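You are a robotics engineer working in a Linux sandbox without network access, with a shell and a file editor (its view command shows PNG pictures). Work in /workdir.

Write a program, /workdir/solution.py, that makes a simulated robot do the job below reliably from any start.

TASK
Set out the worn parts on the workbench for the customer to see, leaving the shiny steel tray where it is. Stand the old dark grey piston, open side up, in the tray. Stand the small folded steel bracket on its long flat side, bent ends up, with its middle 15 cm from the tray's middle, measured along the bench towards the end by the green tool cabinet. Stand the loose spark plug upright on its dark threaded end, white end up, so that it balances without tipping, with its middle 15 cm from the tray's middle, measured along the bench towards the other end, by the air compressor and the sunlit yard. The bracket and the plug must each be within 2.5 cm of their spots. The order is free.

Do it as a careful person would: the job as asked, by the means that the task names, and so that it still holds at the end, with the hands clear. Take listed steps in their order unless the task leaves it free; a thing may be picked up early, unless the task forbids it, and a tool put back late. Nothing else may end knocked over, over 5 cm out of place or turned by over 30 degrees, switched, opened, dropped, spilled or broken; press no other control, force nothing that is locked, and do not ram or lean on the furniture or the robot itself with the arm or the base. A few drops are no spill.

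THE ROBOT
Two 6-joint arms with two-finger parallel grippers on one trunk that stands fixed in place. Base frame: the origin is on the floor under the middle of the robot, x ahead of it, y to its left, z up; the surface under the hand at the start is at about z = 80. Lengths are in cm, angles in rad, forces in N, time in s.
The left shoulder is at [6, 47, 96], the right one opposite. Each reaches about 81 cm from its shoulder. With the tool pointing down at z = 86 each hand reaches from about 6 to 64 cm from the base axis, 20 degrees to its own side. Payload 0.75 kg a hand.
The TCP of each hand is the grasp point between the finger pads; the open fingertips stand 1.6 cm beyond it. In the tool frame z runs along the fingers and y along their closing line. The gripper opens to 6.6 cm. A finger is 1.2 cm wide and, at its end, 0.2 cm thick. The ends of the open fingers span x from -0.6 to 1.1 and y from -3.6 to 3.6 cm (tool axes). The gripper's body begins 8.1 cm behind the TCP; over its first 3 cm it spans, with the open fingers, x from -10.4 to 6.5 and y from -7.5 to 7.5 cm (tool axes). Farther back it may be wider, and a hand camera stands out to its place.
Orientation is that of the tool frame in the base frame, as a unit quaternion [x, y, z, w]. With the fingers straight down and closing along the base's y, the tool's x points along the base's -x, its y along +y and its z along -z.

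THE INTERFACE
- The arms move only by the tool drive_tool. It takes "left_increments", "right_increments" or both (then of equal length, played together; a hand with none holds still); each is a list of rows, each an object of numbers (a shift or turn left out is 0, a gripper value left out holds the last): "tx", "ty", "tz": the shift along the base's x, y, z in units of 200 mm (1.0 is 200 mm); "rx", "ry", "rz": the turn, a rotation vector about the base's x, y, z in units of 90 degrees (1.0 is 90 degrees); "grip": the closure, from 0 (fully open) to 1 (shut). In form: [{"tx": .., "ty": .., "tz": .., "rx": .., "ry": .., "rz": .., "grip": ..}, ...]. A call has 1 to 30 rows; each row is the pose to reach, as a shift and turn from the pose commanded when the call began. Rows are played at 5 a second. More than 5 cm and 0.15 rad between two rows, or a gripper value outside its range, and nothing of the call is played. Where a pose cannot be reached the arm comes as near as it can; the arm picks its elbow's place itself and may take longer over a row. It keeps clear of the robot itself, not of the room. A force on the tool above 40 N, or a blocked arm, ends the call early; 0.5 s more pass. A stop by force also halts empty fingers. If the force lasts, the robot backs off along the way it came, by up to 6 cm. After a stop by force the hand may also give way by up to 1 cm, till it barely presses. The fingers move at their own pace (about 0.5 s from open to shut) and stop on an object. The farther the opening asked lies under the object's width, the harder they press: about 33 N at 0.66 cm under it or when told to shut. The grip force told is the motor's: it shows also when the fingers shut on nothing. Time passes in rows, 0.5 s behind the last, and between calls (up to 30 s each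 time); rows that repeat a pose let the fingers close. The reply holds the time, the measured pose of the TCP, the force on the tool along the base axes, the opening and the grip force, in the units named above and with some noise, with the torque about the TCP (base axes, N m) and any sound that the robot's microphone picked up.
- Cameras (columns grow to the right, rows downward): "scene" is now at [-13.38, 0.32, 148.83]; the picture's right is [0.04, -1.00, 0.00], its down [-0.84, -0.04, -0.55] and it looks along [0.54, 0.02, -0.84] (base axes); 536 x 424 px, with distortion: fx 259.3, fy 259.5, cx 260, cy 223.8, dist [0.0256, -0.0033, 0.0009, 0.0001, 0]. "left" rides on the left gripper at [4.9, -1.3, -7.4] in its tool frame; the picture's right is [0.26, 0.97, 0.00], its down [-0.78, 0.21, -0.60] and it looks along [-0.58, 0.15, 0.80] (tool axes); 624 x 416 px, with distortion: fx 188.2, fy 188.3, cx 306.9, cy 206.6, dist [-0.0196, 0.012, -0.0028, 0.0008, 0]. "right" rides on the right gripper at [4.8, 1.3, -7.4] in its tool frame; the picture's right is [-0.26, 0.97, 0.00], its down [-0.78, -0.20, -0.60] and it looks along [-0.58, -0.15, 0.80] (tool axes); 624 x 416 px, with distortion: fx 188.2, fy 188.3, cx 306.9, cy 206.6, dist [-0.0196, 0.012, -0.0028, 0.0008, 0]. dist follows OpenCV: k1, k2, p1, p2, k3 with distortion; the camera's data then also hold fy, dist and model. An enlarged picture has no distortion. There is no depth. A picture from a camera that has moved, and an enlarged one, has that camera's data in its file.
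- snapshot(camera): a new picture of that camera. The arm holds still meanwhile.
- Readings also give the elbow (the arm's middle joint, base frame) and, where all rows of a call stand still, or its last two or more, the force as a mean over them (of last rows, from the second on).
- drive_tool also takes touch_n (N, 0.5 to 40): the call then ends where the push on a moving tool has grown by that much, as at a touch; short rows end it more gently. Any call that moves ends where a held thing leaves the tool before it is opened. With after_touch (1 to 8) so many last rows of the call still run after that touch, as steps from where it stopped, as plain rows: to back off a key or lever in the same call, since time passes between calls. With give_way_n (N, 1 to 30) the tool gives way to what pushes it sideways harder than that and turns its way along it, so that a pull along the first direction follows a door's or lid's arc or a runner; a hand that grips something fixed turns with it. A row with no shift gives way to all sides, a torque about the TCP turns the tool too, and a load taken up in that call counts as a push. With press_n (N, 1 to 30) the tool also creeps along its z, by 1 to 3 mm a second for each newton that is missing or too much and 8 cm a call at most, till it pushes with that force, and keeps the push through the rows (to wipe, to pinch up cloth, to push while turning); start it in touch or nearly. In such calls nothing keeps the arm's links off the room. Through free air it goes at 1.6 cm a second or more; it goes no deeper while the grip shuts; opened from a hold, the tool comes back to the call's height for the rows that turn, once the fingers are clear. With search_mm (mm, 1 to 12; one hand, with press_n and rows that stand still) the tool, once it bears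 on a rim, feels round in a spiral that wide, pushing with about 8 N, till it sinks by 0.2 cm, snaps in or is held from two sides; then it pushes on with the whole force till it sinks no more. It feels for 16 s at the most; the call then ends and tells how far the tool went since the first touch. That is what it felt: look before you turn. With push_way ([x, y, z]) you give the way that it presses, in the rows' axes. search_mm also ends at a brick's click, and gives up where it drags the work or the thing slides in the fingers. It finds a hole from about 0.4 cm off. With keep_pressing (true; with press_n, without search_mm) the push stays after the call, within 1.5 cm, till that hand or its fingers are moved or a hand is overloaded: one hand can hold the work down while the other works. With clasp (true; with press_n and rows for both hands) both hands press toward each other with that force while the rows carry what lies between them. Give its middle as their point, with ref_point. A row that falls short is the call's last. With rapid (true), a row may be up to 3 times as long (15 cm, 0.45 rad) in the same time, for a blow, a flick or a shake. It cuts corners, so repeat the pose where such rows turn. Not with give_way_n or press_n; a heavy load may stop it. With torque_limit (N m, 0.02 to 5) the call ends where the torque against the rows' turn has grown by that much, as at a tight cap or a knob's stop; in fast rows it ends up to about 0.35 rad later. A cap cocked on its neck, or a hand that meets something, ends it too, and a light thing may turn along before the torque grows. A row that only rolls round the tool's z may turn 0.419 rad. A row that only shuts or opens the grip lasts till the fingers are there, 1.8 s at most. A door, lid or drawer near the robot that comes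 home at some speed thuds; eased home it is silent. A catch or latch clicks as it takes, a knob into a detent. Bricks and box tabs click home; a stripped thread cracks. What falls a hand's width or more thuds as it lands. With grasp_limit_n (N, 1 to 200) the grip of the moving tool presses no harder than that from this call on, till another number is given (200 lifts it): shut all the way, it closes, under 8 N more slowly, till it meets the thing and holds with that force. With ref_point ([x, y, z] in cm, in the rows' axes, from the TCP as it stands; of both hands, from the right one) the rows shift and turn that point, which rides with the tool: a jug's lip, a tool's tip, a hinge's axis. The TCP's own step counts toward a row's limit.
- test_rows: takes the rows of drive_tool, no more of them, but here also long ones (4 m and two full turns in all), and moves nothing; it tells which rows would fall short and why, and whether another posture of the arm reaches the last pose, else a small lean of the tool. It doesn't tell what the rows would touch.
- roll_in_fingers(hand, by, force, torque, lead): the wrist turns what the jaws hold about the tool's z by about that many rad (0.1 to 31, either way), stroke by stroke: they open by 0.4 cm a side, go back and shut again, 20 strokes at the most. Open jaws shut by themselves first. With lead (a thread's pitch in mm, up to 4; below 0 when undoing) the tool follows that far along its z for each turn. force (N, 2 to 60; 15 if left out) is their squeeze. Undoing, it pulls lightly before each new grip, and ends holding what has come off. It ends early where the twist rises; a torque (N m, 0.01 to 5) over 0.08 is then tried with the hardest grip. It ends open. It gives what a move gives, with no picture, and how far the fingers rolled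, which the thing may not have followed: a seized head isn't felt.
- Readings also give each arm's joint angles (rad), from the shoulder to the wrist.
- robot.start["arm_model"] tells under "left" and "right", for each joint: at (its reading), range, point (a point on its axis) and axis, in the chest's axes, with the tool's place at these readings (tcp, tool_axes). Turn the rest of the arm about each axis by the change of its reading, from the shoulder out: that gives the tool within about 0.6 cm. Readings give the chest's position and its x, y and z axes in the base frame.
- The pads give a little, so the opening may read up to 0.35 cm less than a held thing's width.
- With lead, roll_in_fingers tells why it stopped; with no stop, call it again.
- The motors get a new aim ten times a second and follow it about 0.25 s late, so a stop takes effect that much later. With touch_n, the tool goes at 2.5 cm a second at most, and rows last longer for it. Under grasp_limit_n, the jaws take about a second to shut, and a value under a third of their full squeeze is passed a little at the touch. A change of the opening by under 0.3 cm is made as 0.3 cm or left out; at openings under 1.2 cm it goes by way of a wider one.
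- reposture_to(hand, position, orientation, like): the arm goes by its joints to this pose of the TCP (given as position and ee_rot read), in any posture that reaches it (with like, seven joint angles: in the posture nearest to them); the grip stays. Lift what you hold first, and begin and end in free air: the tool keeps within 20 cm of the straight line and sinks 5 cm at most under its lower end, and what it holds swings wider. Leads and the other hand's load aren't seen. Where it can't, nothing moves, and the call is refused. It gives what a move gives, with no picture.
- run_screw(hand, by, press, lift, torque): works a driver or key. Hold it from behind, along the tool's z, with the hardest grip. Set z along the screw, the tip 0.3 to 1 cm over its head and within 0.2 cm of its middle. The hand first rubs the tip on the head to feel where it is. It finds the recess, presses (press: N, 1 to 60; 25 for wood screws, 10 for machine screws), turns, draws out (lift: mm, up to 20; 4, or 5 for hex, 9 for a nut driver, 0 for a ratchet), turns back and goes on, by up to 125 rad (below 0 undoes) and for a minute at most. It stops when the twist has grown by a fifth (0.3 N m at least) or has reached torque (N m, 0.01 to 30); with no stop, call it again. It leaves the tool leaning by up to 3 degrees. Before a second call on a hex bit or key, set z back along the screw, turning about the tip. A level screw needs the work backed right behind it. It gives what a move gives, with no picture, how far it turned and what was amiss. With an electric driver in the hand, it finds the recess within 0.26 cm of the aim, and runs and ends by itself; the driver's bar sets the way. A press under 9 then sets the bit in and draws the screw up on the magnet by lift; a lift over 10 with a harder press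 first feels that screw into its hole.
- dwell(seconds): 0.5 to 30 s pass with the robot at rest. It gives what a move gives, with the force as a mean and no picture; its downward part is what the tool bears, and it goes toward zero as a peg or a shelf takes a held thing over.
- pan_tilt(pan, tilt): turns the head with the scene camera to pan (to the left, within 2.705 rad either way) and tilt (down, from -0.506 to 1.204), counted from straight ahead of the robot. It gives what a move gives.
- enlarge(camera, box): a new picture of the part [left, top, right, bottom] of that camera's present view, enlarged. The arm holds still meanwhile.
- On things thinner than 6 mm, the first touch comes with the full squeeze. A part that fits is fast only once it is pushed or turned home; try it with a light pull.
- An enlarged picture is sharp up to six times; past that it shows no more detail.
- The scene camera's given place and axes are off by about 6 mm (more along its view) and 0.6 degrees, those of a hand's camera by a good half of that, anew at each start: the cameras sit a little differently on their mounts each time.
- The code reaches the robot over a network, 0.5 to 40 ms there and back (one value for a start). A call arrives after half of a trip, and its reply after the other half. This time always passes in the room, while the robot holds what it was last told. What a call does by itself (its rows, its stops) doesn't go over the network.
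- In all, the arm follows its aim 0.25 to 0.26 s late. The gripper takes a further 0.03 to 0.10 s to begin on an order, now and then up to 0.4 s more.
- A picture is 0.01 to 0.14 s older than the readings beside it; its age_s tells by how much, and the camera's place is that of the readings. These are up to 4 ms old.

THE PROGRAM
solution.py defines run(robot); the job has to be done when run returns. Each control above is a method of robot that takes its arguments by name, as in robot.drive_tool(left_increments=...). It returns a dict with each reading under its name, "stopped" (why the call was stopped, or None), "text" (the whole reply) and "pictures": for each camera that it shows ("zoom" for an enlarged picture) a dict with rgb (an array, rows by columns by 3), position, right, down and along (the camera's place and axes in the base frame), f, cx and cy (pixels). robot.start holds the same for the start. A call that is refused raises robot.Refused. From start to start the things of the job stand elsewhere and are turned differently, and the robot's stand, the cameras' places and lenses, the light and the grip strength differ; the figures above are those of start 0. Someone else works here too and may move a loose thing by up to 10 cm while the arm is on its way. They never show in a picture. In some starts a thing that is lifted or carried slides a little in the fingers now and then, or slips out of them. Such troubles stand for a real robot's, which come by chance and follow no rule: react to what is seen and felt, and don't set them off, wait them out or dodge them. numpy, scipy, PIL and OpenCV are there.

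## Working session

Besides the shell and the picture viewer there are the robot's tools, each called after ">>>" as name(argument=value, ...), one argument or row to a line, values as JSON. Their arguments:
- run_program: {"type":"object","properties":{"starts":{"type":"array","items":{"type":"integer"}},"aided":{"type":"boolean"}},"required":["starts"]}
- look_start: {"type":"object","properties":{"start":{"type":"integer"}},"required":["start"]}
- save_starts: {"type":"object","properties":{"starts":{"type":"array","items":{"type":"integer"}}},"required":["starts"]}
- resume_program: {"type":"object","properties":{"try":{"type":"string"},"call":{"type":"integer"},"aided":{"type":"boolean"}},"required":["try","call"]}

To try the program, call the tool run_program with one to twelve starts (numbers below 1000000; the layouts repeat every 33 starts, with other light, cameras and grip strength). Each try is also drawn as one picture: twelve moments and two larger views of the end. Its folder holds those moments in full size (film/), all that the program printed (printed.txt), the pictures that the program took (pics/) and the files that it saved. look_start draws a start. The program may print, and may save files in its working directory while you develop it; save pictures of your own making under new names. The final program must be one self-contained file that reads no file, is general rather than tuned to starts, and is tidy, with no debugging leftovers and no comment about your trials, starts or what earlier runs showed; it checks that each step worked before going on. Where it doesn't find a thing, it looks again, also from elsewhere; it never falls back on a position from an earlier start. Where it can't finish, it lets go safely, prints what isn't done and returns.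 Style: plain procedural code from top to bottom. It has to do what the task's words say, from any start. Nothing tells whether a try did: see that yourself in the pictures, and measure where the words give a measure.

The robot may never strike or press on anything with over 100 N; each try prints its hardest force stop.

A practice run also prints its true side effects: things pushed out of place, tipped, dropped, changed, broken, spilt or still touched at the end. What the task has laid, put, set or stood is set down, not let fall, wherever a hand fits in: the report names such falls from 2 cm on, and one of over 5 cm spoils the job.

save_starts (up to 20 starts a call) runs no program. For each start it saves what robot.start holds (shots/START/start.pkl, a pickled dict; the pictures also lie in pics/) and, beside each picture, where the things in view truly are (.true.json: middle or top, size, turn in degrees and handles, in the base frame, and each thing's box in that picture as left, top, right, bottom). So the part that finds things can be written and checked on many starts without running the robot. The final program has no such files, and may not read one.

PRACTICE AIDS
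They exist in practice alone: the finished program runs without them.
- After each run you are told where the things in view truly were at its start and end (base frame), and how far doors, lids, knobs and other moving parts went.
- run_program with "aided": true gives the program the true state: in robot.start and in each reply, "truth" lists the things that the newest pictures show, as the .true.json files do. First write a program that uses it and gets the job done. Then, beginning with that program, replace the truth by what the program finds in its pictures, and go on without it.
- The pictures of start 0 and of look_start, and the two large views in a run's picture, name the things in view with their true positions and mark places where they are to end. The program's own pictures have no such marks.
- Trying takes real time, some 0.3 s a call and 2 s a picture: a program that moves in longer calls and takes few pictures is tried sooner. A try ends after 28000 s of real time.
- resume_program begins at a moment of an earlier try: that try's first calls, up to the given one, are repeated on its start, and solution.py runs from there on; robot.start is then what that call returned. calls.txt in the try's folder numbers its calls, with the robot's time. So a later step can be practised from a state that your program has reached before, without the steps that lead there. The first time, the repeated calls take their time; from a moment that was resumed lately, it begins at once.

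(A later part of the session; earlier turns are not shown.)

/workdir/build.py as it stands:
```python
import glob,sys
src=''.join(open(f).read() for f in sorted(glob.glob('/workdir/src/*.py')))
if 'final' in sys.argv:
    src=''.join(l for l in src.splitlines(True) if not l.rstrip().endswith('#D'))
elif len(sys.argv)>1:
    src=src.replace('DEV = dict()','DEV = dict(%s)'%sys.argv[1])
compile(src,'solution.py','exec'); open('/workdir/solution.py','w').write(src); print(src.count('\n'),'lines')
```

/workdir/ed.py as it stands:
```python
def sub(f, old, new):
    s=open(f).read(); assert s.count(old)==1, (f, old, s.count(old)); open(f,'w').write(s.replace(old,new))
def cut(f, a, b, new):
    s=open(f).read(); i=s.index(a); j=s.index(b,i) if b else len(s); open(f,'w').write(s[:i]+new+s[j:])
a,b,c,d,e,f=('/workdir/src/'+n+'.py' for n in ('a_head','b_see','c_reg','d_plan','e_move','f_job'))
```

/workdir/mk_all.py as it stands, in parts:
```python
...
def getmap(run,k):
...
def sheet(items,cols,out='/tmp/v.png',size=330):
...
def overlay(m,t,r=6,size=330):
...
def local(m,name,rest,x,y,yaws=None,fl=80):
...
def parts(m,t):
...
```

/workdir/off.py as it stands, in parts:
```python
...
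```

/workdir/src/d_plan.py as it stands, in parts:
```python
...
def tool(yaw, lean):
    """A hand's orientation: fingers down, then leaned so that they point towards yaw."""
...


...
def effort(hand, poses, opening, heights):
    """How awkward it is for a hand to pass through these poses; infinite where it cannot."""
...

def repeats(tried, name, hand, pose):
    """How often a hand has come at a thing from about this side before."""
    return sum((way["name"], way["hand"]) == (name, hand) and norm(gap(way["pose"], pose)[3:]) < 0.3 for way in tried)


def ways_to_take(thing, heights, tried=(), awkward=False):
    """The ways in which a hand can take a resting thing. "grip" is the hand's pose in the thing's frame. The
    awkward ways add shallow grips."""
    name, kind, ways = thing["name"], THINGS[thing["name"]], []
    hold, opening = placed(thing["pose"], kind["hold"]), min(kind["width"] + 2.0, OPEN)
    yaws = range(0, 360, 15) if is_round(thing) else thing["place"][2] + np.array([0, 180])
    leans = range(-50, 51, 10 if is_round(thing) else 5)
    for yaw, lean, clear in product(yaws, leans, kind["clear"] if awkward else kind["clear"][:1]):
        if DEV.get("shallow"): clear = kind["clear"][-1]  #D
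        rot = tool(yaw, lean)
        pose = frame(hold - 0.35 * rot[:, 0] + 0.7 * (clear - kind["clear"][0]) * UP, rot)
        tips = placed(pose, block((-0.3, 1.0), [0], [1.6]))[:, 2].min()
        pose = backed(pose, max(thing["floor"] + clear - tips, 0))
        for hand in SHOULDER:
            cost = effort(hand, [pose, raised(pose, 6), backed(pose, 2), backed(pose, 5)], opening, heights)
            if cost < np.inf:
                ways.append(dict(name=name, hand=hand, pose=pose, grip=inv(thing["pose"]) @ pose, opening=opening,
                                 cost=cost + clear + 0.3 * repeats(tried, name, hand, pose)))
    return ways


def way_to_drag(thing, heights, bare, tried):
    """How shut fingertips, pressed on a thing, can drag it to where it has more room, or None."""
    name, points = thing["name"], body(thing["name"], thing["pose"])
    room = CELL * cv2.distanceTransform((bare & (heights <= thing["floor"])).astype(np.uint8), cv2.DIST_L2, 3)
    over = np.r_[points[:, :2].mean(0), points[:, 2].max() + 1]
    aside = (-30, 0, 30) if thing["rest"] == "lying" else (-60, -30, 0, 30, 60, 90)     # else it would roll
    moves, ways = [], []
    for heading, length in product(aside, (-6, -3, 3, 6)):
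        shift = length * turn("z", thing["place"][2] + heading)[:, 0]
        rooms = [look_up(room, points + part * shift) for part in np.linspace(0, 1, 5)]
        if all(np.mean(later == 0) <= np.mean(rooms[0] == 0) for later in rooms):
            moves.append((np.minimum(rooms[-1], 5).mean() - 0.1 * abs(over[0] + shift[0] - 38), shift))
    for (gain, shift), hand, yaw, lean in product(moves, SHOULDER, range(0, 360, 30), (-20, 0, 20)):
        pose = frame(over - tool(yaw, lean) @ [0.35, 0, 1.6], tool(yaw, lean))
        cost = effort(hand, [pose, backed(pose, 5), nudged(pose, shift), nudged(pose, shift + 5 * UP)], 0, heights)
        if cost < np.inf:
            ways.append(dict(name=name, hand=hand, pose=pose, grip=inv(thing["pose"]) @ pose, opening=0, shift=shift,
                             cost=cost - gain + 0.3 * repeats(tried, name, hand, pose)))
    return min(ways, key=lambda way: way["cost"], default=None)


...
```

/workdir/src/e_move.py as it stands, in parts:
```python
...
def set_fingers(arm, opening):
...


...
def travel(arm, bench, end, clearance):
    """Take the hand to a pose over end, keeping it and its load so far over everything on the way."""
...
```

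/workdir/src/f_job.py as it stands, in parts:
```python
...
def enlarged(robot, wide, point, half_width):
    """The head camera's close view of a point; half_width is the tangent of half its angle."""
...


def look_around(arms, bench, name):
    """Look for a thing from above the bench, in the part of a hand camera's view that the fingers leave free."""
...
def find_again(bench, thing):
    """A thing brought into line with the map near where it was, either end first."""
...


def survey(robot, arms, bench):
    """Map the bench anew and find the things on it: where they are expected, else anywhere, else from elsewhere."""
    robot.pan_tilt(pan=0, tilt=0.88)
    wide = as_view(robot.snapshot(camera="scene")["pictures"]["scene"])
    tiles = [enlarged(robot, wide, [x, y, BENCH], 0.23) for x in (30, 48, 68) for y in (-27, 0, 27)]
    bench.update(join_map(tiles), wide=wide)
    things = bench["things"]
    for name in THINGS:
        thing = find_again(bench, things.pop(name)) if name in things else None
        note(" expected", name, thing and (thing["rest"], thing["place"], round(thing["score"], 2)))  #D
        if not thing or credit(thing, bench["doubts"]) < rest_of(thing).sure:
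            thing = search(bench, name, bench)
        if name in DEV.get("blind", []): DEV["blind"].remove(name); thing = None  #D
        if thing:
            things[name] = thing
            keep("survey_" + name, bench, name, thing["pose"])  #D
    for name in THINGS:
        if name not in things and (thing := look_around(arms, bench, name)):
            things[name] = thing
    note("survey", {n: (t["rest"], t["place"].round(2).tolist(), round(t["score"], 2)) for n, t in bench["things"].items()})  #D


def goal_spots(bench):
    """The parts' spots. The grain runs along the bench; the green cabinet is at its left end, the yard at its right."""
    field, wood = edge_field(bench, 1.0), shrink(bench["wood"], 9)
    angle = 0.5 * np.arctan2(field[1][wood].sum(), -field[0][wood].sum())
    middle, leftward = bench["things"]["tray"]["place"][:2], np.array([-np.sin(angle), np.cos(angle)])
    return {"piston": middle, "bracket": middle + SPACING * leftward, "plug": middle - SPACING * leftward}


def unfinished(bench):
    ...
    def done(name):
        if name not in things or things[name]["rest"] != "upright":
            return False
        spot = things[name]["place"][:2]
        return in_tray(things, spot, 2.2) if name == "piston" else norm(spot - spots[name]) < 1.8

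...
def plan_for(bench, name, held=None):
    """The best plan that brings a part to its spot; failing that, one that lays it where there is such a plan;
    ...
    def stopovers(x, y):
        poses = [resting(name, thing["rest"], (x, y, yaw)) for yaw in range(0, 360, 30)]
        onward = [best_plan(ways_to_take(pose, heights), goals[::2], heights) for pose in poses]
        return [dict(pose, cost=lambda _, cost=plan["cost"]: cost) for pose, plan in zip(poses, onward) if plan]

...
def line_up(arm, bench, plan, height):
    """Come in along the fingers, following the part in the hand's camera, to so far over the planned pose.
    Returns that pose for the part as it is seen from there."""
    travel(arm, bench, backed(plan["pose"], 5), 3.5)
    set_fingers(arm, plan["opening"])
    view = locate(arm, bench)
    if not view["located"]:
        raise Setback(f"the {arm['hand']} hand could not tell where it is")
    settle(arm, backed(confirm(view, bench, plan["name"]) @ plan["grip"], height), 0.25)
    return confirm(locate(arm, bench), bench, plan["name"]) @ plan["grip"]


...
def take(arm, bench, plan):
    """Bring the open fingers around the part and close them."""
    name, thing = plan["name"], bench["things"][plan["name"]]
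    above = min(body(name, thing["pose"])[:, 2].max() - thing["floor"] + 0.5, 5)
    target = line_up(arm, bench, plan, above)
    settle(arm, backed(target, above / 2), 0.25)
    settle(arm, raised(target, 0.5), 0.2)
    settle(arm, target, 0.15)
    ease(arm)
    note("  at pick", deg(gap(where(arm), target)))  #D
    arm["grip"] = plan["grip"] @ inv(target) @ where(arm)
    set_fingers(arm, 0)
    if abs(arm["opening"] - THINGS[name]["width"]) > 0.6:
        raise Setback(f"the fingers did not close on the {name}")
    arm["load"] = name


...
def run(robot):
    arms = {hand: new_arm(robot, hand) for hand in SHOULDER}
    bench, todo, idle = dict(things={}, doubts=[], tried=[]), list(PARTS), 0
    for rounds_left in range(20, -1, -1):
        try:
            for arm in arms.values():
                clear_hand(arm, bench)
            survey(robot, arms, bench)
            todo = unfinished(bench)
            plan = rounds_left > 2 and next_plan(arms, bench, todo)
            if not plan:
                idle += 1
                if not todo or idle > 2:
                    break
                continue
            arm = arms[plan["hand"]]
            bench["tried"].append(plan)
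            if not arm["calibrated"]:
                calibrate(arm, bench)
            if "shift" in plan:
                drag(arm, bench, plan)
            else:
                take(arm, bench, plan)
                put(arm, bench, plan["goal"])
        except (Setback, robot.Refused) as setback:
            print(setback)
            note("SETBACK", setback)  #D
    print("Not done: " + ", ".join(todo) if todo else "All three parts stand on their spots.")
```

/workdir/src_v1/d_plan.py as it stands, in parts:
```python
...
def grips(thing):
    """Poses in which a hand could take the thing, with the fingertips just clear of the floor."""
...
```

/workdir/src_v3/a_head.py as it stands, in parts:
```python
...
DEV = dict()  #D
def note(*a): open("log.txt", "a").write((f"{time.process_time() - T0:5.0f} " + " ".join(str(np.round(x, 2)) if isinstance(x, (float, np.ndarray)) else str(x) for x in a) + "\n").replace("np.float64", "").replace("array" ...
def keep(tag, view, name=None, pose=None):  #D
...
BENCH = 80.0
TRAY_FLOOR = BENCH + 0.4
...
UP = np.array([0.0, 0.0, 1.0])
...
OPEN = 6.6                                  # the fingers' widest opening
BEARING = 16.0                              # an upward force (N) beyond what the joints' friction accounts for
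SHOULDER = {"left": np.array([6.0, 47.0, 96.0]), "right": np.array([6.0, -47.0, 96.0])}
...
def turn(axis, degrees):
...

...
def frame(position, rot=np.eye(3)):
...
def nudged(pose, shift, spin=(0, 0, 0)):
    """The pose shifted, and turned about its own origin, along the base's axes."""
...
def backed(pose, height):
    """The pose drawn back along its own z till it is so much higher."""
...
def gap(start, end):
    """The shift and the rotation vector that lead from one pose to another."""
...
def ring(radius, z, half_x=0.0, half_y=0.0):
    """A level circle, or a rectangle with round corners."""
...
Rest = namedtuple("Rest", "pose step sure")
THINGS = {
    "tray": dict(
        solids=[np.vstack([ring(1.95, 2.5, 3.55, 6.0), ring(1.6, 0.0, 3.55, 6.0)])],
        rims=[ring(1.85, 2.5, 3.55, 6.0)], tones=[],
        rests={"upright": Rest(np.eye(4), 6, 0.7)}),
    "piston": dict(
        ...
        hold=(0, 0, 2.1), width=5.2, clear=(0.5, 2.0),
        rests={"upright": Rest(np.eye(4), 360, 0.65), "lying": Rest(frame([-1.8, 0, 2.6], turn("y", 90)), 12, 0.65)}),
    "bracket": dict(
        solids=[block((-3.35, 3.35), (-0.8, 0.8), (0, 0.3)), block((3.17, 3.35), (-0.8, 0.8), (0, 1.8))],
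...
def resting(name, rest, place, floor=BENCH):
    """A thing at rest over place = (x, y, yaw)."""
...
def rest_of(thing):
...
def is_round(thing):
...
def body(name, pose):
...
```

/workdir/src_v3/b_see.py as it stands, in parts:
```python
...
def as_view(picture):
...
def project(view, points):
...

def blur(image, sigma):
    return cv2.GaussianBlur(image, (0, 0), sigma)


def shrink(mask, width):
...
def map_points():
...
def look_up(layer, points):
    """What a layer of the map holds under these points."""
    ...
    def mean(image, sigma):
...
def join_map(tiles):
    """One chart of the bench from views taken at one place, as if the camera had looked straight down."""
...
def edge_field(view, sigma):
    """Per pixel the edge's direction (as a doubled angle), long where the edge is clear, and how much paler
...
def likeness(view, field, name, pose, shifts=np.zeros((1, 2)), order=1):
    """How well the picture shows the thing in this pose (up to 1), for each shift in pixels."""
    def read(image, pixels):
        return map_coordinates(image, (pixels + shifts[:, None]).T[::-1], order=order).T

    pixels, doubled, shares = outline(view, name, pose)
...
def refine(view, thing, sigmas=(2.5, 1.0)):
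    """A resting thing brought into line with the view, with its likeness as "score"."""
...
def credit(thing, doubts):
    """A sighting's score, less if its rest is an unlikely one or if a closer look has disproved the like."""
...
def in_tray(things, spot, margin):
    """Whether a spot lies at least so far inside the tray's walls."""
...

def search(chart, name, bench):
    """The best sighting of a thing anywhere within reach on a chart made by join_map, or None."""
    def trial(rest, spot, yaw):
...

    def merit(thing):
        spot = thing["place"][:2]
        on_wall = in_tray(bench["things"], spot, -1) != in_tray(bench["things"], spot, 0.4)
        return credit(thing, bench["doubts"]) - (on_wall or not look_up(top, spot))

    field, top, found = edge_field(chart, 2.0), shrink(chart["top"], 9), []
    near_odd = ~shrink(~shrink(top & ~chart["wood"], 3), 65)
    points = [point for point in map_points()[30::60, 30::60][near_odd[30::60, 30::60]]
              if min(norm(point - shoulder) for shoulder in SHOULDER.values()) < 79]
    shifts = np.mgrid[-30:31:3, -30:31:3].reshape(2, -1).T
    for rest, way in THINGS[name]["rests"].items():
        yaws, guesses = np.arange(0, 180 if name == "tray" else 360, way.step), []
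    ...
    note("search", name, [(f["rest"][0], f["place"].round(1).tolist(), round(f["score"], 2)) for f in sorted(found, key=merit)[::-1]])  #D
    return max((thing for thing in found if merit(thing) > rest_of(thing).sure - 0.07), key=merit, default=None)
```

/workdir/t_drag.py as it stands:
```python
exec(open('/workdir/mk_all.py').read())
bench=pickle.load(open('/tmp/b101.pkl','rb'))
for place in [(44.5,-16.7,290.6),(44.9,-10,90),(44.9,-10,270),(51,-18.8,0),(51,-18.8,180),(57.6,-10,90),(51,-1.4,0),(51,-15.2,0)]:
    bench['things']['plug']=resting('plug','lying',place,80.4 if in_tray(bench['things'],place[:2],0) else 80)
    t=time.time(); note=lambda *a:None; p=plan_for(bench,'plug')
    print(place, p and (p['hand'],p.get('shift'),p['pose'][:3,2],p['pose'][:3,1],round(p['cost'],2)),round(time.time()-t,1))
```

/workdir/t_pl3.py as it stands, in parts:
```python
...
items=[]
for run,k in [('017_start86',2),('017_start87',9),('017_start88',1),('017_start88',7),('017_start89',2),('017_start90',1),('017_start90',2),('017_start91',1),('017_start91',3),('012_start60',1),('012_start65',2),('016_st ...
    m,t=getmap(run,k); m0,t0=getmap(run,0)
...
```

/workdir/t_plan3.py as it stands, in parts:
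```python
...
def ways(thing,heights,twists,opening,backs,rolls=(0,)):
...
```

View /tmp/v.png

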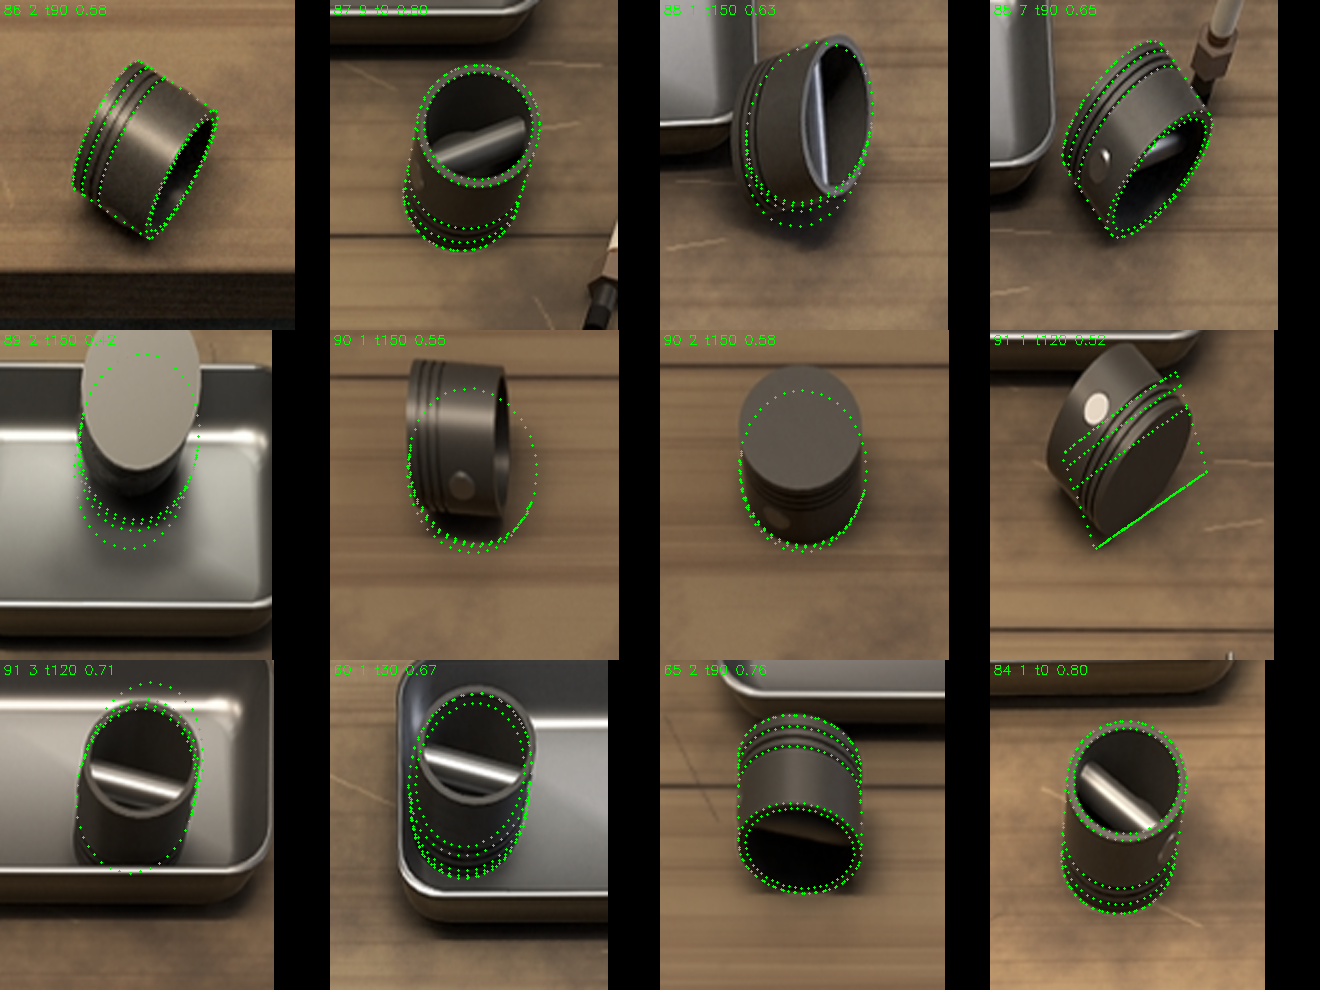

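```bash
cd /workdir && cat > t_pl4.py <<'EOF'
exec(open('/workdir/mk_all.py').read())
U=[];L=[]
for fn in sorted(glob.glob('/tmp/maps/01[1267]*.pkl')):
    m,t=pickle.load(open(fn,'rb')); v=t.get('plug')
    if not v or fn.endswith('_1.pkl') or '017' in fn: continue
    x,y,yaw=v[1]; eye=m['pose'][:2,3]; d=(np.array([x,y])-eye); d/=norm(d)
    if v[0]=='up':
        U.append((refine(m,resting('plug','upright',v[1]))['score'],local(m,'plug','lying',*(np.array([x,y])+2*d))['score']))
    elif fn[-5] in '02' and len(L)<25:
        L.append((refine(m,resting('plug','lying',v[1]))['score'],local(m,'plug','upright',*(np.array([x,y])-2*d))['score']))
print('true upright (up, lying)',np.round(sorted(U),2).tolist()); print('true lying (lying, up)',np.round(sorted(L),2).tolist())
EOF
python t_pl4.py
```

```text
true upright (up, lying) [[0.55, 0.54], [0.55, 0.55], [0.56, 0.5], [0.56, 0.51], [0.57, 0.49], [0.57, 0.5], [0.57, 0.53], [0.57, 0.53], [0.57, 0.58], [0.57, 0.51], [0.57, 0.5], [0.58, 0.51], [0.58, 0.51], [0.58, 0.5], [0.58, 0.48], [0.58, 0.5], [0.58, 0.55], [0.58, 0.54], [0.58, 0.49], [0.58, 0.5], [0.58, 0.5], [0.58, 0.5], [0.58, 0.58], [0.59, 0.54], [0.59, 0.57]]
true lying (lying, up) [[0.67, 0.35], [0.67, 0.34], [0.68, 0.5], [0.69, 0.33], [0.69, 0.44], [0.69, 0.45], [0.69, 0.44], [0.69, 0.45], [0.69, 0.43], [0.69, 0.34], [0.69, 0.44], [0.69, 0.33], [0.69, 0.33], [0.69, 0.45], [0.69, 0.34], [0.69, 0.46], [0.69, 0.41], [0.69, 0.41], [0.7, 0.41], [0.7, 0.42], [0.7, 0.41], [0.7, 0.45], [0.7, 0.34], [0.7, 0.42], [0.7, 0.47]]
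```

```bash
cd /workdir && cat > t_pl5.py <<'EOF'
exec(open('/workdir/mk_all.py').read())
def contrast(m,x,y,fl):
    top = project(m, [x,y,fl] + np.vstack([ring(r, 3.6) for r in (0.6, 1.2, 1.8)]))
    return np.log(map_coordinates(m["rgb"].mean(2), top.T[::-1], order=1) + 6).std()
C=[]
for fn in sorted(glob.glob('/tmp/maps/01[126]*.pkl')):
    m,t=pickle.load(open(fn,'rb')); v=t.get('piston')
    if v and v[0]=='up':
        tr=resting('tray','upright',t['tray'][1]); C.append((round(contrast(m,*v[1][:2],80.4 if in_tray({'tray':tr},v[1][:2],0) else 80),2),fn[10:-4]))
print(len(C),sorted(C)[:6],sorted(C)[-2:])
m,t=getmap('017_start90',2); p=local(m,'piston','upright',35,2); print(p['place'],p['score'],contrast(m,*p['place'][:2],80))
EOF
python t_pl5.py | sed 's/np.float[0-9]*//g'; grep -n "pan_tilt" runs/017_start90/calls.txt | head -4;  grep -n "pan_tilt" runs/017_start88/calls.txt | head -3; grep -n "pan_tilt" runs/017_start89/calls.txt | head -4; grep -n "pan_tilt" runs/017_start86/calls.txt | head -4
```

```text
84 [((0.48), '016_start81_1'), ((0.49), '016_start81_5'), ((0.55), '011_start59_1'), ((0.55), '016_start75_1'), ((0.55), '016_start75_3'), ((0.55), '016_start84_2')] [((0.95), '016_start80_0'), ((0.98), '016_start76_0')]
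[36.05  2.42  0.  ] 0.5260752832367876 0.008717104
7:7 10.9 s pan_tilt
50:50 82.1 s pan_tilt
109:109 211.9 s pan_tilt
174:174 362.2 s pan_tilt
7:7 11.0 s pan_tilt
61:61 92.4 s pan_tilt
133:133 251.6 s pan_tilt
7:7 10.9 s pan_tilt
56:56 89.0 s pan_tilt
120:120 179.8 s pan_tilt
194:194 339.6 s pan_tilt
7:7 10.9 s pan_tilt
48:48 79.8 s pan_tilt
101:101 153.7 s pan_tilt
176:176 315.7 s pan_tilt
```

```bash
cd /workdir && cat > /tmp/e.py <<'EOF'
exec(open('/workdir/ed.py').read())
sub(a,'''        rests={"upright": Rest(np.eye(4), 360, 0.65), "lying": Rest(frame([-1.8, 0, 2.6], turn("y", 90)), 12, 0.65)}),
''','''        rests={"upright": Rest(np.eye(4), 360, 0.65), "lying": Rest(frame([-1.8, 0, 2.6], turn("y", 90)), 12, 0.65),
               "inverted": Rest(frame([0, 0, 3.6], turn("y", 180)), 360, 0.65)}),
''')
s=open(b).read(); print('def search' in s, 'def search' in open(c).read())
cut(b,'def search(chart, name, bench):','    shifts = np.mgrid','''def search(chart, name, bench, changed=None):
    """The best sighting of a thing within reach on a chart made by join_map, or None. If told where the chart has
    changed, it looks only there, and then even a faint sighting will do."""
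    def trial(rest, spot, yaw):
        return resting(name, rest, (*spot, yaw), TRAY_FLOOR if in_tray(bench["things"], spot, 0) else BENCH)

    def merit(thing):
        spot = thing["place"][:2]
        if changed is None:
            amiss = in_tray(bench["things"], spot, -1) != in_tray(bench["things"], spot, 0.4)
        else:
            amiss = sample(changed, project(chart, body(name, thing["pose"])), 0).mean() < 0.5
        return credit(thing, bench["doubts"]) - (amiss or not look_up(top, spot))

    field, top, found = edge_field(chart, 2.0), shrink(chart["top"], 9), []
    near_odd = ~shrink(~shrink(top & (~chart["wood"] if changed is None else changed), 3), 65)
    points = [point for point in map_points()[30::60, 30::60][near_odd[30::60, 30::60]]
              if min(norm(point - shoulder) for shoulder in SHOULDER.values()) < 79]
''')
sub(b,'''    return max((thing for thing in found if merit(thing) > rest_of(thing).sure - 0.07), key=merit, default=None)
''','''    fair = [thing for thing in found if merit(thing) > rest_of(thing).sure - FAIR]
    faint = [thing for thing in found if merit(thing) > 0.42 and changed is not None]
    return max(fair or faint, key=merit, default=None)


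def right_way_up(chart, piston):
    """A standing piston with the rest that its upper end shows: the crown is plain, the open side is not."""
    upper_end = np.vstack([ring(radius, 3.6) for radius in (0.6, 1.2, 1.8)]) + [*piston["place"][:2], piston["floor"]]
    plain = np.log(sample(chart["rgb"].mean(2), project(chart, upper_end)) + 6).std() < 0.12
    return refine(chart, resting("piston", "inverted" if plain else "upright", piston["place"], piston["floor"]))
''')
sub(b,'''    def read(image, pixels):
        return map_coordinates(image, (pixels + shifts[:, None]).T[::-1], order=order).T
''','''    def read(image, pixels):
        return sample(image, pixels + shifts[:, None], order)
''')
sub(a if 'def blur' in open(a).read() else b,'''def blur(image, sigma):''','''def sample(image, pixels, order=1):
    return map_coordinates(image, pixels.T[::-1], order=order).T


def blur(image, sigma):''')
sub(a,'''BEARING = 16.0 ''','''FAIR = 0.07                                 # how far a fair sighting's likeness may lie under that of a sure one
BEARING = 16.0 ''')
cut(f,'def survey(robot','def goal_spots','''def changes(bench, name):
    """Where a thing can be: where it was last seen for sure, and where the map has changed since. None at first."""
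    if name not in bench["last_sure"]:
        return None
    rgb, pose = bench["last_sure"][name]
    changed = blur(np.abs(np.log(bench["rgb"] + 12) - np.log(rgb + 12)).max(2), 3) > 0.12
    outline_then = cv2.convexHull(project(bench, body(name, pose)).astype(np.int32))
    return ~shrink(cv2.fillConvexPoly(changed.astype(np.uint8), outline_then, 1) == 0, 5)


def survey(robot, arms, bench):
    """Map the bench anew and find the things on it: where they are expected, else anywhere, else from elsewhere."""
    def sure(thing):
        return credit(thing, bench["doubts"]) >= rest_of(thing).sure

    robot.pan_tilt(pan=0, tilt=0.88)
    wide = as_view(robot.snapshot(camera="scene")["pictures"]["scene"])
    tiles = [enlarged(robot, wide, [x, y, BENCH], 0.23) for x in (30, 48, 68) for y in (-27, 0, 27)]
    bench.update(join_map(tiles), wide=wide)
    things = bench["things"]
    for name in THINGS:
        thing = find_again(bench, things.pop(name)) if name in things else None
        note(" expected", name, thing and (thing["rest"], thing["place"], round(thing["score"], 2)))  #D
        if not thing or not sure(thing):
            thing = search(bench, name, bench, changes(bench, name))
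        if name in DEV.get("blind", []): DEV["blind"].remove(name); thing = None  #D
        if DEV.get("resume") and name not in bench["last_sure"] and not thing: thing = search(bench, name, bench, ~bench["wood"] & (norm(map_points() - [45, 0, 80], axis=2) < 24))  #D
        if thing:
            things[name] = right_way_up(bench, thing) if name == "piston" and is_round(thing) else thing
            if sure(thing) or name not in bench["last_sure"]:
                bench["last_sure"][name] = bench["rgb"], thing["pose"]
            keep("survey_" + name, bench, name, thing["pose"])  #D
    for name in THINGS:
        if name not in things and (thing := look_around(arms, bench, name)):
            things[name] = thing
    note("survey", {n: (t["rest"], t["place"].round(2).tolist(), round(t["score"], 2)) for n, t in bench["things"].items()})  #D


''')
sub(f,'''        if name not in things or things[name]["rest"] != "upright":
            return False
        spot = things[name]["place"][:2]
''','''        thing = things.get(name)
        if not thing or thing["rest"] != "upright" or thing.get("score", 0) < rest_of(thing).sure - FAIR:
            return False
        spot = thing["place"][:2]
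''')
sub(f,'thing.get("score", 0)','thing["score"]')
sub(f,'dict(things={}, doubts=[], tried=[])','dict(things={}, last_sure={}, doubts=[], tried=[])')
sub(f,'''        poses = [resting(name, thing["rest"], (x, y, yaw)) for yaw in range(0, 360, 30)]
''','''        rest = "lying" if thing["rest"] == "inverted" else thing["rest"]
        poses = [resting(name, rest, (x, y, yaw)) for yaw in range(0, 360, 30)]
''')
sub(d,'''        pose = backed(pose, max(thing["floor"] + clear - tips, 0))
''','''        pose = backed(pose, max(thing["floor"] + clear - tips, 0))
        if is_round(thing):                     # its yaw is free: take the one with which this grip can lay it down
            thing = resting(name, thing["rest"], (*thing["place"][:2], yaw + 180 * (lean > 0)), thing["floor"])
''')
sub(d,'''                ways.append(dict(name=name, hand=hand, pose=pose, grip=inv(thing["pose"]) @ pose, opening=opening,
                                 cost=cost + clear + 0.3 * repeats(tried, name, hand, pose)))
''','''                ways.append(new_way(thing, hand, pose, opening, cost + clear, tried))
''')
cut(d,'def repeats(','def ways_to_take','''def new_way(thing, hand, pose, opening, cost, tried):
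    """A way to come at a thing; "grip" is the hand's pose in the thing's frame. It costs more if the like was tried."""
    name = thing["name"]
    repeats = sum((way["name"], way["hand"]) == (name, hand) and norm(gap(way["pose"], pose)[3:]) < 0.3 for way in tried)
    return dict(name=name, thing=thing, hand=hand, pose=pose, grip=inv(thing["pose"]) @ pose, opening=opening,
                cost=cost + 0.3 * repeats)


''')
sub(d,'''    """The ways in which a hand can take a resting thing. "grip" is the hand's pose in the thing's frame. The
    awkward ways add shallow grips."""''','''    """The ways in which a hand can take a resting thing; the awkward ones add shallow grips."""''')
sub(d,'''    name, points = thing["name"], body(thing["name"], thing["pose"])
''','''    points = body(thing["name"], thing["pose"])
''')
cut(d,'    for (gain, shift), hand, yaw, lean in','    return min(ways, key','''    for (gain, shift), hand, yaw, lean in product(moves, SHOULDER, range(0, 360, 30), range(-40, 41, 20)):
        pose = frame(over - tool(yaw, lean) @ [0.35 + 0.5 * np.sign(lean), 0, 1.6], tool(yaw, lean))
        cost = effort(hand, [pose, backed(pose, 5), nudged(pose, shift), nudged(pose, shift + 5 * UP)], 0, heights)
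        if cost < np.inf:
            ways.append(dict(new_way(thing, hand, pose, 0, cost - gain, tried), shift=shift))
''')
sub(d,'def way_to_drag(thing, heights, bare, tried):','def way_to_drag(thing, heights, top, tried):')
sub(d,'(bare & (heights','(top & (heights')
sub(f,'''    travel(arm, bench, backed(plan["pose"], 5), 3.5)
    set_fingers(arm, plan["opening"])
''','''    bench["things"][plan["name"]] = plan["thing"]
    travel(arm, bench, backed(plan["pose"], 5), 3.5)
    set_fingers(arm, plan["opening"])
''')
sub(f,'''    name, thing = plan["name"], bench["things"][plan["name"]]
    above''','''    name, thing = plan["name"], plan["thing"]
    above''')
EOF
python /tmp/e.py && python build.py resume=1 && python t_drag.py && cat > t_ch.py <<'EOF'
exec(open('/workdir/mk_all.py').read())
note=lambda *a:None
for run,k in [('017_start86',2),('017_start88',1),('017_start88',7),('017_start89',2),('017_start90',1),('017_start90',2),('017_start91',1),('017_start91',3),('012_start60',1)]:
    m,t=getmap(run,k); m0,t0=getmap(run,0)
    th={n:resting(n,{'up':'upright'}.get(v[0],v[0]),v[1]) for n,v in t0.items()}
    bench=dict(m,things=th,doubts=[],tried=[],last_sure={n:(m0['rgb'],v['pose']) for n,v in th.items()}); o=[]; T=time.time()
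    for name in THINGS:
        thing=find_again(bench,th.pop(name))
        if thing['score']<rest_of(thing).sure: thing=search(bench,name,bench,changes(bench,name))
        if thing: th[name]=right_way_up(bench, thing) if name == "piston" and is_round(thing) else thing
    print(run[-2:],k,{n:(v['rest'],v['place'].round().tolist(),round(float(v['score']),2)) for n,v in th.items() if n!='tray'},round(time.time()-T))
    p='piston' in th and plan_for(bench,'piston'); print('    ',p and (p['hand'],p.get('shift'),p.get('goal') and (p['goal']['rest'],p['goal']['place'].round()),p['pose'][:3,2],round(p['cost'],2)))
EOF
python t_ch.py | sed 's/np.float64//g;s/array//g'
```

```text
True False
1107 lines
(44.5, -16.7, 290.6) ('right', array([-4.64,  3.81, -0.  ]), array([-0.,  0., -1.]), array([-0.87, -0.5 ,  0.  ]), np.float64(-4.43)) 0.5
(44.9, -10, 90) ('right', array([-3. ,  5.2,  0. ]), array([ 0.  ,  0.34, -0.94]), array([-1.,  0.,  0.]), np.float64(-2.82)) 0.5
(44.9, -10, 270) ('right', array([-3. , -5.2,  0. ]), array([ 0.  ,  0.34, -0.94]), array([-1.,  0.,  0.]), np.float64(-2.85)) 0.5
(51, -18.8, 0) ('right', array([-5.2, -3. , -0. ]), array([ 0.  ,  0.34, -0.94]), array([-1.,  0.,  0.]), np.float64(-2.87)) 0.5
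(51, -18.8, 180) ('right', array([-5.2, -3. ,  0. ]), array([ 0.  ,  0.34, -0.94]), array([-1.,  0.,  0.]), np.float64(-2.97)) 0.5
(57.6, -10, 90) ('right', array([ 3. , -5.2, -0. ]), array([ 0.32,  0.56, -0.77]), array([-0.87,  0.5 ,  0.  ]), np.float64(-0.08)) 0.6
(51, -1.4, 0) ('right', array([-5.2,  3. ,  0. ]), array([ 0.64, -0.  , -0.77]), array([-0., -1.,  0.]), np.float64(-1.98)) 0.6
(51, -15.2, 0) None 0.3
86 2 {'piston': ('lying', [26.0, -4.0, 236.0], 0.58), 'bracket': ('upright', [52.0, 6.0, 107.0], 0.75), 'plug': ('lying', [51.0, -19.0, 2.0], 0.7)} 29
     ('right', None, ('lying', ([ 35.,  -9., 300.])), ([ 0.,  0., -1.]), (2.65))
88 1 {'piston': ('upright', [49.0, -20.0, 0.0], 0.5), 'bracket': ('upright', [35.0, 13.0, 90.0], 0.81), 'plug': ('lying', [36.0, -15.0, 360.0], 0.7)} 9
     ('right', None, ('upright', ([ 54.,  -9., 225.])), ([ 0.  ,  0.34, -0.94]), (1.28))
88 7 {'piston': ('lying', [50.0, -21.0, 214.0], 0.65), 'bracket': ('upright', [54.0, 6.0, 116.0], 0.74), 'plug': ('upright', [54.0, -2.0, 0.0], 0.48)} 31
     ('right', None, ('lying', ([ 35.,  -6., 300.])), ([ 0.14,  0.1 , -0.98]), (2.66))
89 2 {'bracket': ('upright', [57.0, 8.0, 112.0], 0.75), 'plug': ('upright', [56.0, -22.0, 0.0], 0.57)} 35
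     False
90 1 {'piston': ('lying', [36.0, 9.0, 267.0], 0.47), 'bracket': ('upright', [34.0, 21.0, 90.0], 0.8), 'plug': ('lying', [36.0, -8.0, 0.0], 0.69)} 7
     ('left', None, ('lying', ([ 35.,   0., 180.])), ([ 0.01,  0.17, -0.98]), (4.87))
90 2 {'piston': ('inverted', [36.0, 2.0, 0.0], 0.57), 'bracket': ('upright', [34.0, 21.0, 90.0], 0.8), 'plug': ('lying', [36.0, -8.0, 0.0], 0.7)} 7
     ('left', None, ('lying', ([ 38.,  12., 210.])), ([ 0.74,  0.2 , -0.64]), (5.52))
91 1 {'piston': ('lying', [48.0, -13.0, 38.0], 0.63), 'bracket': ('upright', [40.0, -2.0, 90.0], 0.78), 'plug': ('lying', [37.0, -19.0, 359.0], 0.69)} 14
     ('right', None, ('lying', ([ 32.,  -9., 330.])), ([ 0.14,  0.11, -0.98]), (2.89))
91 3 {'piston': ('upright', [56.0, -12.0, 0.0], 0.62), 'bracket': ('upright', [40.0, -2.0, 90.0], 0.78), 'plug': ('lying', [37.0, -19.0, 359.0], 0.69)} 10
     ('right', None, ('upright', ([ 58., -10., 195.])), ([ 0.5 ,  0.  , -0.87]), (1.65))
60 1 {'piston': ('upright', [51.0, -10.0, 0.0], 0.65), 'bracket': ('upright', [34.0, 14.0, 90.0], 0.81), 'plug': ('lying', [35.0, -18.0, 360.0], 0.68)} 8
     ('right', None, ('upright', ([ 51., -15., 240.])), ([ 0.17,  0.3 , -0.94]), (2.35))
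```

```bash
cd /workdir && cat > /tmp/e.py <<'EOF'
exec(open('/workdir/ed.py').read())
cut(b,'''        if changed is None:
            amiss''','    field, top, found','''        on_wall = in_tray(bench["things"], spot, -1) != in_tray(bench["things"], spot, 0.4)
        possible = changed is None or sample(changed, project(chart, body(name, thing["pose"])), 0).mean() > 0.5
        return credit(thing, bench["doubts"]) - 0.1 * on_wall - (not possible or not look_up(top, spot))

''')
EOF
python /tmp/e.py && python build.py resume=1 && cat > t_v.py <<'EOF'
exec(open('/workdir/mk_all.py').read())
m,t=getmap('017_start90',1); print(t['piston'])
I=[]
for p in [(36,9,267),t['piston'][1]]:
    r=refine(m,resting('piston','lying',p)); I.append((parts(m,r),overlay(m,r,7)))
sheet(I,2)
EOF
python t_v.py
```

```text
1105 lines
('lying', [36.84, 8.79, 262.57], 0.68)
```

View /tmp/v.png

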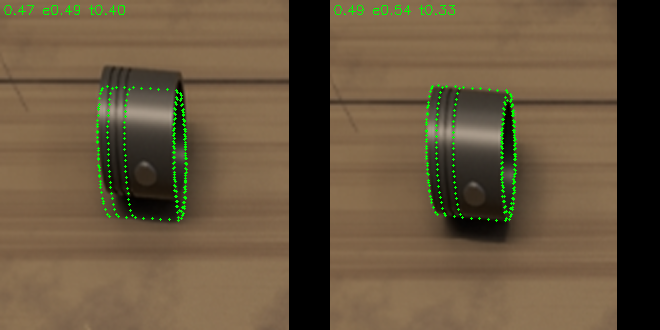

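>>> resume_program(
  try="017_start90",
  call=108,
)

```text
start 90: the program ran to its end; ended at 1408 s after 472 calls; force stops 0; side effects: old piston tipped; old piston was let fall 3 cm into its place; picture: runs/021_start90/film.png
truly, at the start (base frame, cm): old piston middle [32.9, 12.5, 81.8], turned 107.0 degrees; bolt dish top [63.1, 5.8, 80.4], turned -90.0 degrees; steel bracket middle [34.1, 21.7, 81.0], turned -90.0 degrees; workbench top [73.0, 22.5, 80.0], turned -90.0 degrees; old spark plug middle [36.4, -8.0, 80.8], turned -90.0 degrees; parts tray middle [63.1, 5.8, 81.2], turned -90.0 degrees; right bench drawer middle [38.9, -2.5, 67.0], slid to 0.0 (shut 0.0, open 34.0)
truly, at the end (base frame, cm): old piston middle [36.1, 2.8, 81.8], turned 154.0 degrees; bolt dish top [63.1, 5.8, 80.4], turned -90.0 degrees; steel bracket middle [63.1, 21.0, 81.0], turned -45.0 degrees; workbench top [73.0, 22.5, 80.0], turned -90.0 degrees; old spark plug middle [63.1, -9.5, 83.3], turned -135.0 degrees
truly, parts that move: right bench drawer slides from 0 (shut) to 340 (open) mm: 0 at the start, 0 to 0 on the way, 0 at the end; left bench drawer slides from 0 (shut) to 340 (open) mm: 0 at the start, 0 to 0 on the way, 0 at the end
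the plug slipped out of the fingers
the plug slipped out of the fingers
Not done: piston
```

```bash
cd /workdir && python sv.py 021_start90; grep "search piston" runs/021_start90/log.txt | sed 's/np.float64//g' | cut -c1-330 | head -3
```

```text
== 021_start90
S: tray u (62.9,5.3,-0) 0.84; bracket u (34.3,20.9,90) 0.8; plug l (36.4,-8.3,0) 0.7
   bracket left up 62.9 20.3 135 20 20 1.17 | S: bracket u (63.0,20.3,136) 0.68
   plug right up 62.9 -9.7 75 20 70 3.12 | !the plug slipped | S: plug l (37.9,-9.7,365) 0.7
   plug right up 62.9 -9.7 75 20 70 3.62 | !the plug slipped | S: plug l (39.5,-10.6,6) 0.69
   plug right up 62.9 -9.7 75 20 70 4.23 | S: plug u (62.9,-9.8,75) 0.57
   
   25 search piston [('u', [36.1, 2.4, 0.0], (0.53)), ('i', [36.2, 2.4, 0.0], (0.56)), ('l', [67.2, -50.3, 60.5], (0.5)), ('l', [62.5, -50.2, 57.5], (0.49)), ('l', [68.8, -51.1, 61.5], (0.45)), ('l', [67.0, -50.1, 239.0], (0.45)), ('l', [78.2, -50.0, 247.2], (0.44)), ('l', [67.8, -50.5, 240.0], (0.43)), ('u', [75.7, -50.2, 0.0],
   36 search piston [('i', [58.6, -0.1, 0.0], (0.26)), ('i', [58.6, -0.1, 0.0], (0.26)), ('u', [58.7, 0.0, 0.0], (0.21)), ('u', [58.7, 0.0, 0.0], (0.21)), ('i', [58.6, 10.3, 0.0], (0.22)), ('l', [63.1, -0.1, -7.5], (0.22)), ('l', [63.8, 0.1, 176.9], (0.19)), ('l', [61.1, -0.1, 177.4], (0.15)), ('i', [66.1, 0.1, 0.0], (0.14)), ('
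   78 search piston [('u', [36.1, 2.5, 0.0], (0.49)), ('l', [20.8, 15.4, 0.8], (0.49)), ('l', [20.3, 19.9, 6.7], (0.48)), ('l', [20.2, 24.9, 358.3], (0.46)), ('i', [35.5, 3.3, 0.0], (0.45)), ('l', [20.2, 19.9, 183.4], (0.43)), ('l', [22.2, 11.2, 182.4], (0.4)), ('u', [20.1, 19.9, 0.0], (0.36)), ('u', [20.1, 19.9, 0.0], (0.36)), 
```

```bash
cd /workdir && sed 's/np.float64//g' runs/021_start90/log.txt | awk '/at pick/{p=1} p{print} /SETBACK|measure/{p=0}' | grep -v "   off\|settle" | cut -c7-150 | sed -n '/./p' | tail -32
```

```text
   drive r 1 [-0.03 -0.04 -0.43  0.    0.    0.  ] -> [38.54 -8.28 81.85] w 3.1 F [15.6, 16.6, -0.5]   []
  at pick [-0.02 -0.01 -0.15  0.16 -0.18  0.1 ]
   drive r 5 [0. 0. 0. 0. 0. 0.] -> [38.55 -8.29 81.81] w 0.9 F [17.9, 17.9, 0.0]   []
 travel right 28 [38.55 -8.29 84.98] [ 62.62 -10.74  88.57] min x 38.55
   drive r 2 [ 0.   -0.    3.16  0.    0.    0.  ] -> [38.25 -8.57 83.6 ] w 0.9 F [-2.9, -3.1, -10.1]   []
   drive r 1 [0.3  0.28 1.37 0.   0.   0.  ] -> [38.69 -8.18 85.42] w 0.0 F [-0.5, -0.9, 0.4]  stopped in row 1 (right hand): the held thing lef
  at pick [ 0.08  0.04  0.07 -0.22  0.2  -0.23]
   drive r 5 [0. 0. 0. 0. 0. 0.] -> [39.94 -9.61 81.6 ] w 0.88 F [4.7, 4.2, 2.6]   []
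 travel right 27 [39.94 -9.61 84.81] [ 62.72 -10.54  88.48] min x 39.91
   drive r 2 [-0.    0.    3.21  0.    0.    0.  ] -> [ 39.49 -10.06  82.54] w 0.88 F [-3.8, -1.6, -9.5]   []
   drive r 1 [0.45 0.45 2.27 0.   0.   0.  ] -> [40.1  -9.54 85.27] w 0.0 F [-4.7, -4.4, -7.2]   []
SETBACK the plug slipped out of the fingers
  at pick [ 0.03 -0.03 -0.04 -0.13 -0.4  -0.45]
   drive r 5 [0. 0. 0. 0. 0. 0.] -> [ 41.57 -10.4   81.7 ] w 0.88 F [22.3, 20.8, -0.1]   []
 travel right 27 [ 41.57 -10.4   84.93] [ 62.63 -10.63  88.51] min x 41.47
   drive r 2 [-0.   -0.    3.22  0.    0.    0.  ] -> [ 41.41 -10.61  83.91] w 0.88 F [-3.9, -2.2, -8.9]   []
   drive r 1 [0.16 0.21 1.01 0.   0.   0.  ] -> [ 41.72 -10.36  85.28] w 0.88 F [-6.1, -5.6, -9.1]   []
   drive r 3 [-0.19  0.88 -0.45 13.89  2.78  9.3 ] -> [41.66 -9.34 84.82] w 0.88 F [26.2, 21.6, -3.6]   []
   drive r 3 [ 0.5   0.88  0.19 14.01 -1.16  8.45] -> [42.09 -8.44 84.97] w 0.88 F [26.0, 19.4, -4.1]   []
  locate (179, 209) change [-0.01  0.04  0.06  0.08  0.02 -0.33]
   drive r 3 [ 1.35  0.93  0.58 13.43 -4.09  6.53] -> [43.45 -7.46 85.65] w 0.88 F [26.0, 17.2, -4.4]   []
   drive r 3 [ 2.16  0.71  0.74 12.68 -6.81  4.07] -> [45.62 -6.6  86.51] w 0.88 F [22.4, 14.0, -3.4]   []
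  locate (103, 135) change [-0.03  0.06  0.07  0.41  0.07 -0.24]
   drive r 3 [ 2.74  0.18  0.63 10.55 -9.2   2.55] -> [48.31 -6.27 87.75] w 0.88 F [17.0, 10.1, -1.9]   []
   drive r 3 [  3.48  -0.36   0.1    8.71 -11.06   0.08] -> [52.   -6.59 89.16] w 0.88 F [8.1, 3.9, 4.0]   []
  locate (164, 200) change [-0.02  0.01  0.04  0.13  0.02 -0.33]
   drive r 3 [  3.63  -0.82  -0.83   6.12 -11.36  -1.25] -> [55.33 -7.35 88.27] w 0.88 F [-15.2, -7.2, 4.5]   []
   drive r 3 [  4.46  -1.78   0.28   4.16 -14.01  -3.38] -> [59.63 -9.16 88.35] w 0.88 F [-22.8, -9.9, 4.2]   []
  locate (93, 100) change [ 0.04 -0.04  0.03  0.36 -0.19 -0.13]
   drive r 2 [ 2.97 -1.32  0.22  1.02 -8.8  -3.18] -> [ 62.54 -10.31  88.53] w 0.88 F [-23.6, -9.5, 5.0]   []
  locate (73, 80) change [-0.02  0.03 -0.01 -0.03  0.03 -0.16]
  measure [-0.03 -0.01 -0.05] [-0.27 -0.88] 0.01 [0.47 0.45] at [62.78 -9.56 83.15] tilt [-0.6   0.41]
```

```bash
cd /workdir && cat > /tmp/e.py <<'EOF'
exec(open('/workdir/ed.py').read())
sub(f,'~bench["wood"] & (norm','~shrink(bench["wood"], 21) & (norm')
EOF
python /tmp/e.py && python build.py resume=1
```

```text
1105 lines
```

>>> resume_program(
  try="017_start90",
  call=108,
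)

```text
start 90: the program ran to its end; ended at 505 s after 275 calls; force stops 0; side effects: none; picture: runs/022_start90/film.png
truly, at the start (base frame, cm): old piston middle [32.9, 12.5, 81.8], turned 107.0 degrees; bolt dish top [63.1, 5.8, 80.4], turned -90.0 degrees; steel bracket middle [34.1, 21.7, 81.0], turned -90.0 degrees; workbench top [73.0, 22.5, 80.0], turned -90.0 degrees; old spark plug middle [36.4, -8.0, 80.8], turned -90.0 degrees; parts tray middle [63.1, 5.8, 81.2], turned -90.0 degrees; right bench drawer middle [38.9, -2.5, 67.0], slid to 0.0 (shut 0.0, open 34.0)
truly, at the end (base frame, cm): old piston middle [63.0, 5.6, 82.2], turned -156.0 degrees; bolt dish top [63.1, 5.8, 80.4], turned -90.0 degrees; steel bracket middle [63.1, 20.8, 81.0], turned -45.0 degrees; workbench top [73.0, 22.5, 80.0], turned -90.0 degrees; old spark plug middle [63.2, -9.4, 83.3], turned 45.0 degrees
truly, parts that move: right bench drawer slides from 0 (shut) to 340 (open) mm: 0 at the start, 0 to 0 on the way, 0 at the end; left bench drawer slides from 0 (shut) to 340 (open) mm: 0 at the start, 0 to 0 on the way, 0 at the end
All three parts stand on their spots.
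```

>>> resume_program(
  try="017_start88",
  call=60,
)

```text
start 88: the program ran to its end; ended at 311 s after 209 calls; force stops 0; side effects: old piston was let fall 5 cm into its place; picture: runs/023_start88/film.png
truly, at the start (base frame, cm): old piston middle [42.6, 1.0, 81.8], turned 123.0 degrees; bolt dish top [54.5, -7.4, 80.4], turned -90.0 degrees; steel bracket middle [35.1, 15.2, 81.0], turned -90.0 degrees; workbench top [73.0, 17.5, 80.0], turned -90.0 degrees; old spark plug middle [36.4, -13.0, 80.8], turned -90.0 degrees; parts tray middle [54.5, -7.4, 81.2], turned -90.0 degrees; right bench drawer middle [38.9, -7.5, 67.0], slid to 0.0 (shut 0.0, open 34.0)
truly, at the end (base frame, cm): old piston middle [53.1, -8.9, 82.2], turned -11.0 degrees; bolt dish top [55.0, -6.9, 80.4], turned -87.0 degrees; steel bracket middle [54.7, 8.5, 81.0], turned -61.0 degrees; workbench top [73.0, 17.5, 80.0], turned -90.0 degrees; old spark plug middle [54.9, -21.9, 83.3], turned 59.0 degrees; left bench drawer middle [38.9, 45.5, 67.0], slid to 0.0 (shut 0.0, open 34.0)
truly, parts that move: right bench drawer slides from 0 (shut) to 340 (open) mm: 0 at the start, 0 to 0 on the way, 0 at the end; left bench drawer slides from 0 (shut) to 340 (open) mm: 0 at the start, 0 to 0 on the way, 0 at the end
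All three parts stand on their spots.
```

>>> resume_program(
  try="017_start89",
  call=119,
)

```text
start 89: the program ran to its end; ended at 817 s after 320 calls; force stops 0; side effects: old piston tipped; old piston was dropped, not set down; old piston was let fall 4 cm into its place; picture: runs/024_start89/film.png
truly, at the start (base frame, cm): old piston middle [30.6, 8.7, 81.8], turned 116.0 degrees; bolt dish top [56.5, -7.0, 80.4], turned -90.0 degrees; steel bracket middle [43.3, 6.5, 81.0], turned -90.0 degrees; workbench top [73.0, 12.5, 80.0], turned -90.0 degrees; old spark plug middle [36.4, -18.0, 80.8], turned -90.0 degrees; parts tray middle [56.5, -7.0, 81.2], turned -90.0 degrees; right bench drawer middle [38.9, -12.5, 67.0], slid to 0.0 (shut 0.0, open 34.0); spark plug middle [65.0, 42.0, 91.2], turned -90.0 degrees
truly, at the end (base frame, cm): old piston middle [59.4, -7.5, 83.2], turned 154.0 degrees; bolt dish top [56.5, -7.0, 80.4], turned -90.0 degrees; steel bracket middle [56.6, 7.9, 81.0], turned -58.0 degrees; workbench top [73.0, 12.5, 80.0], turned -90.0 degrees; old spark plug middle [56.3, -21.9, 83.3], turned 50.0 degrees; left bench drawer middle [38.9, 40.5, 67.0], slid to 0.0 (shut 0.0, open 34.0)
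truly, parts that move: right bench drawer slides from 0 (shut) to 340 (open) mm: 0 at the start, 0 to 0 on the way, 0 at the end; left bench drawer slides from 0 (shut) to 340 (open) mm: 0 at the start, 0 to 0 on the way, 0 at the end
the plug does not stand plumb
Not done: piston
```

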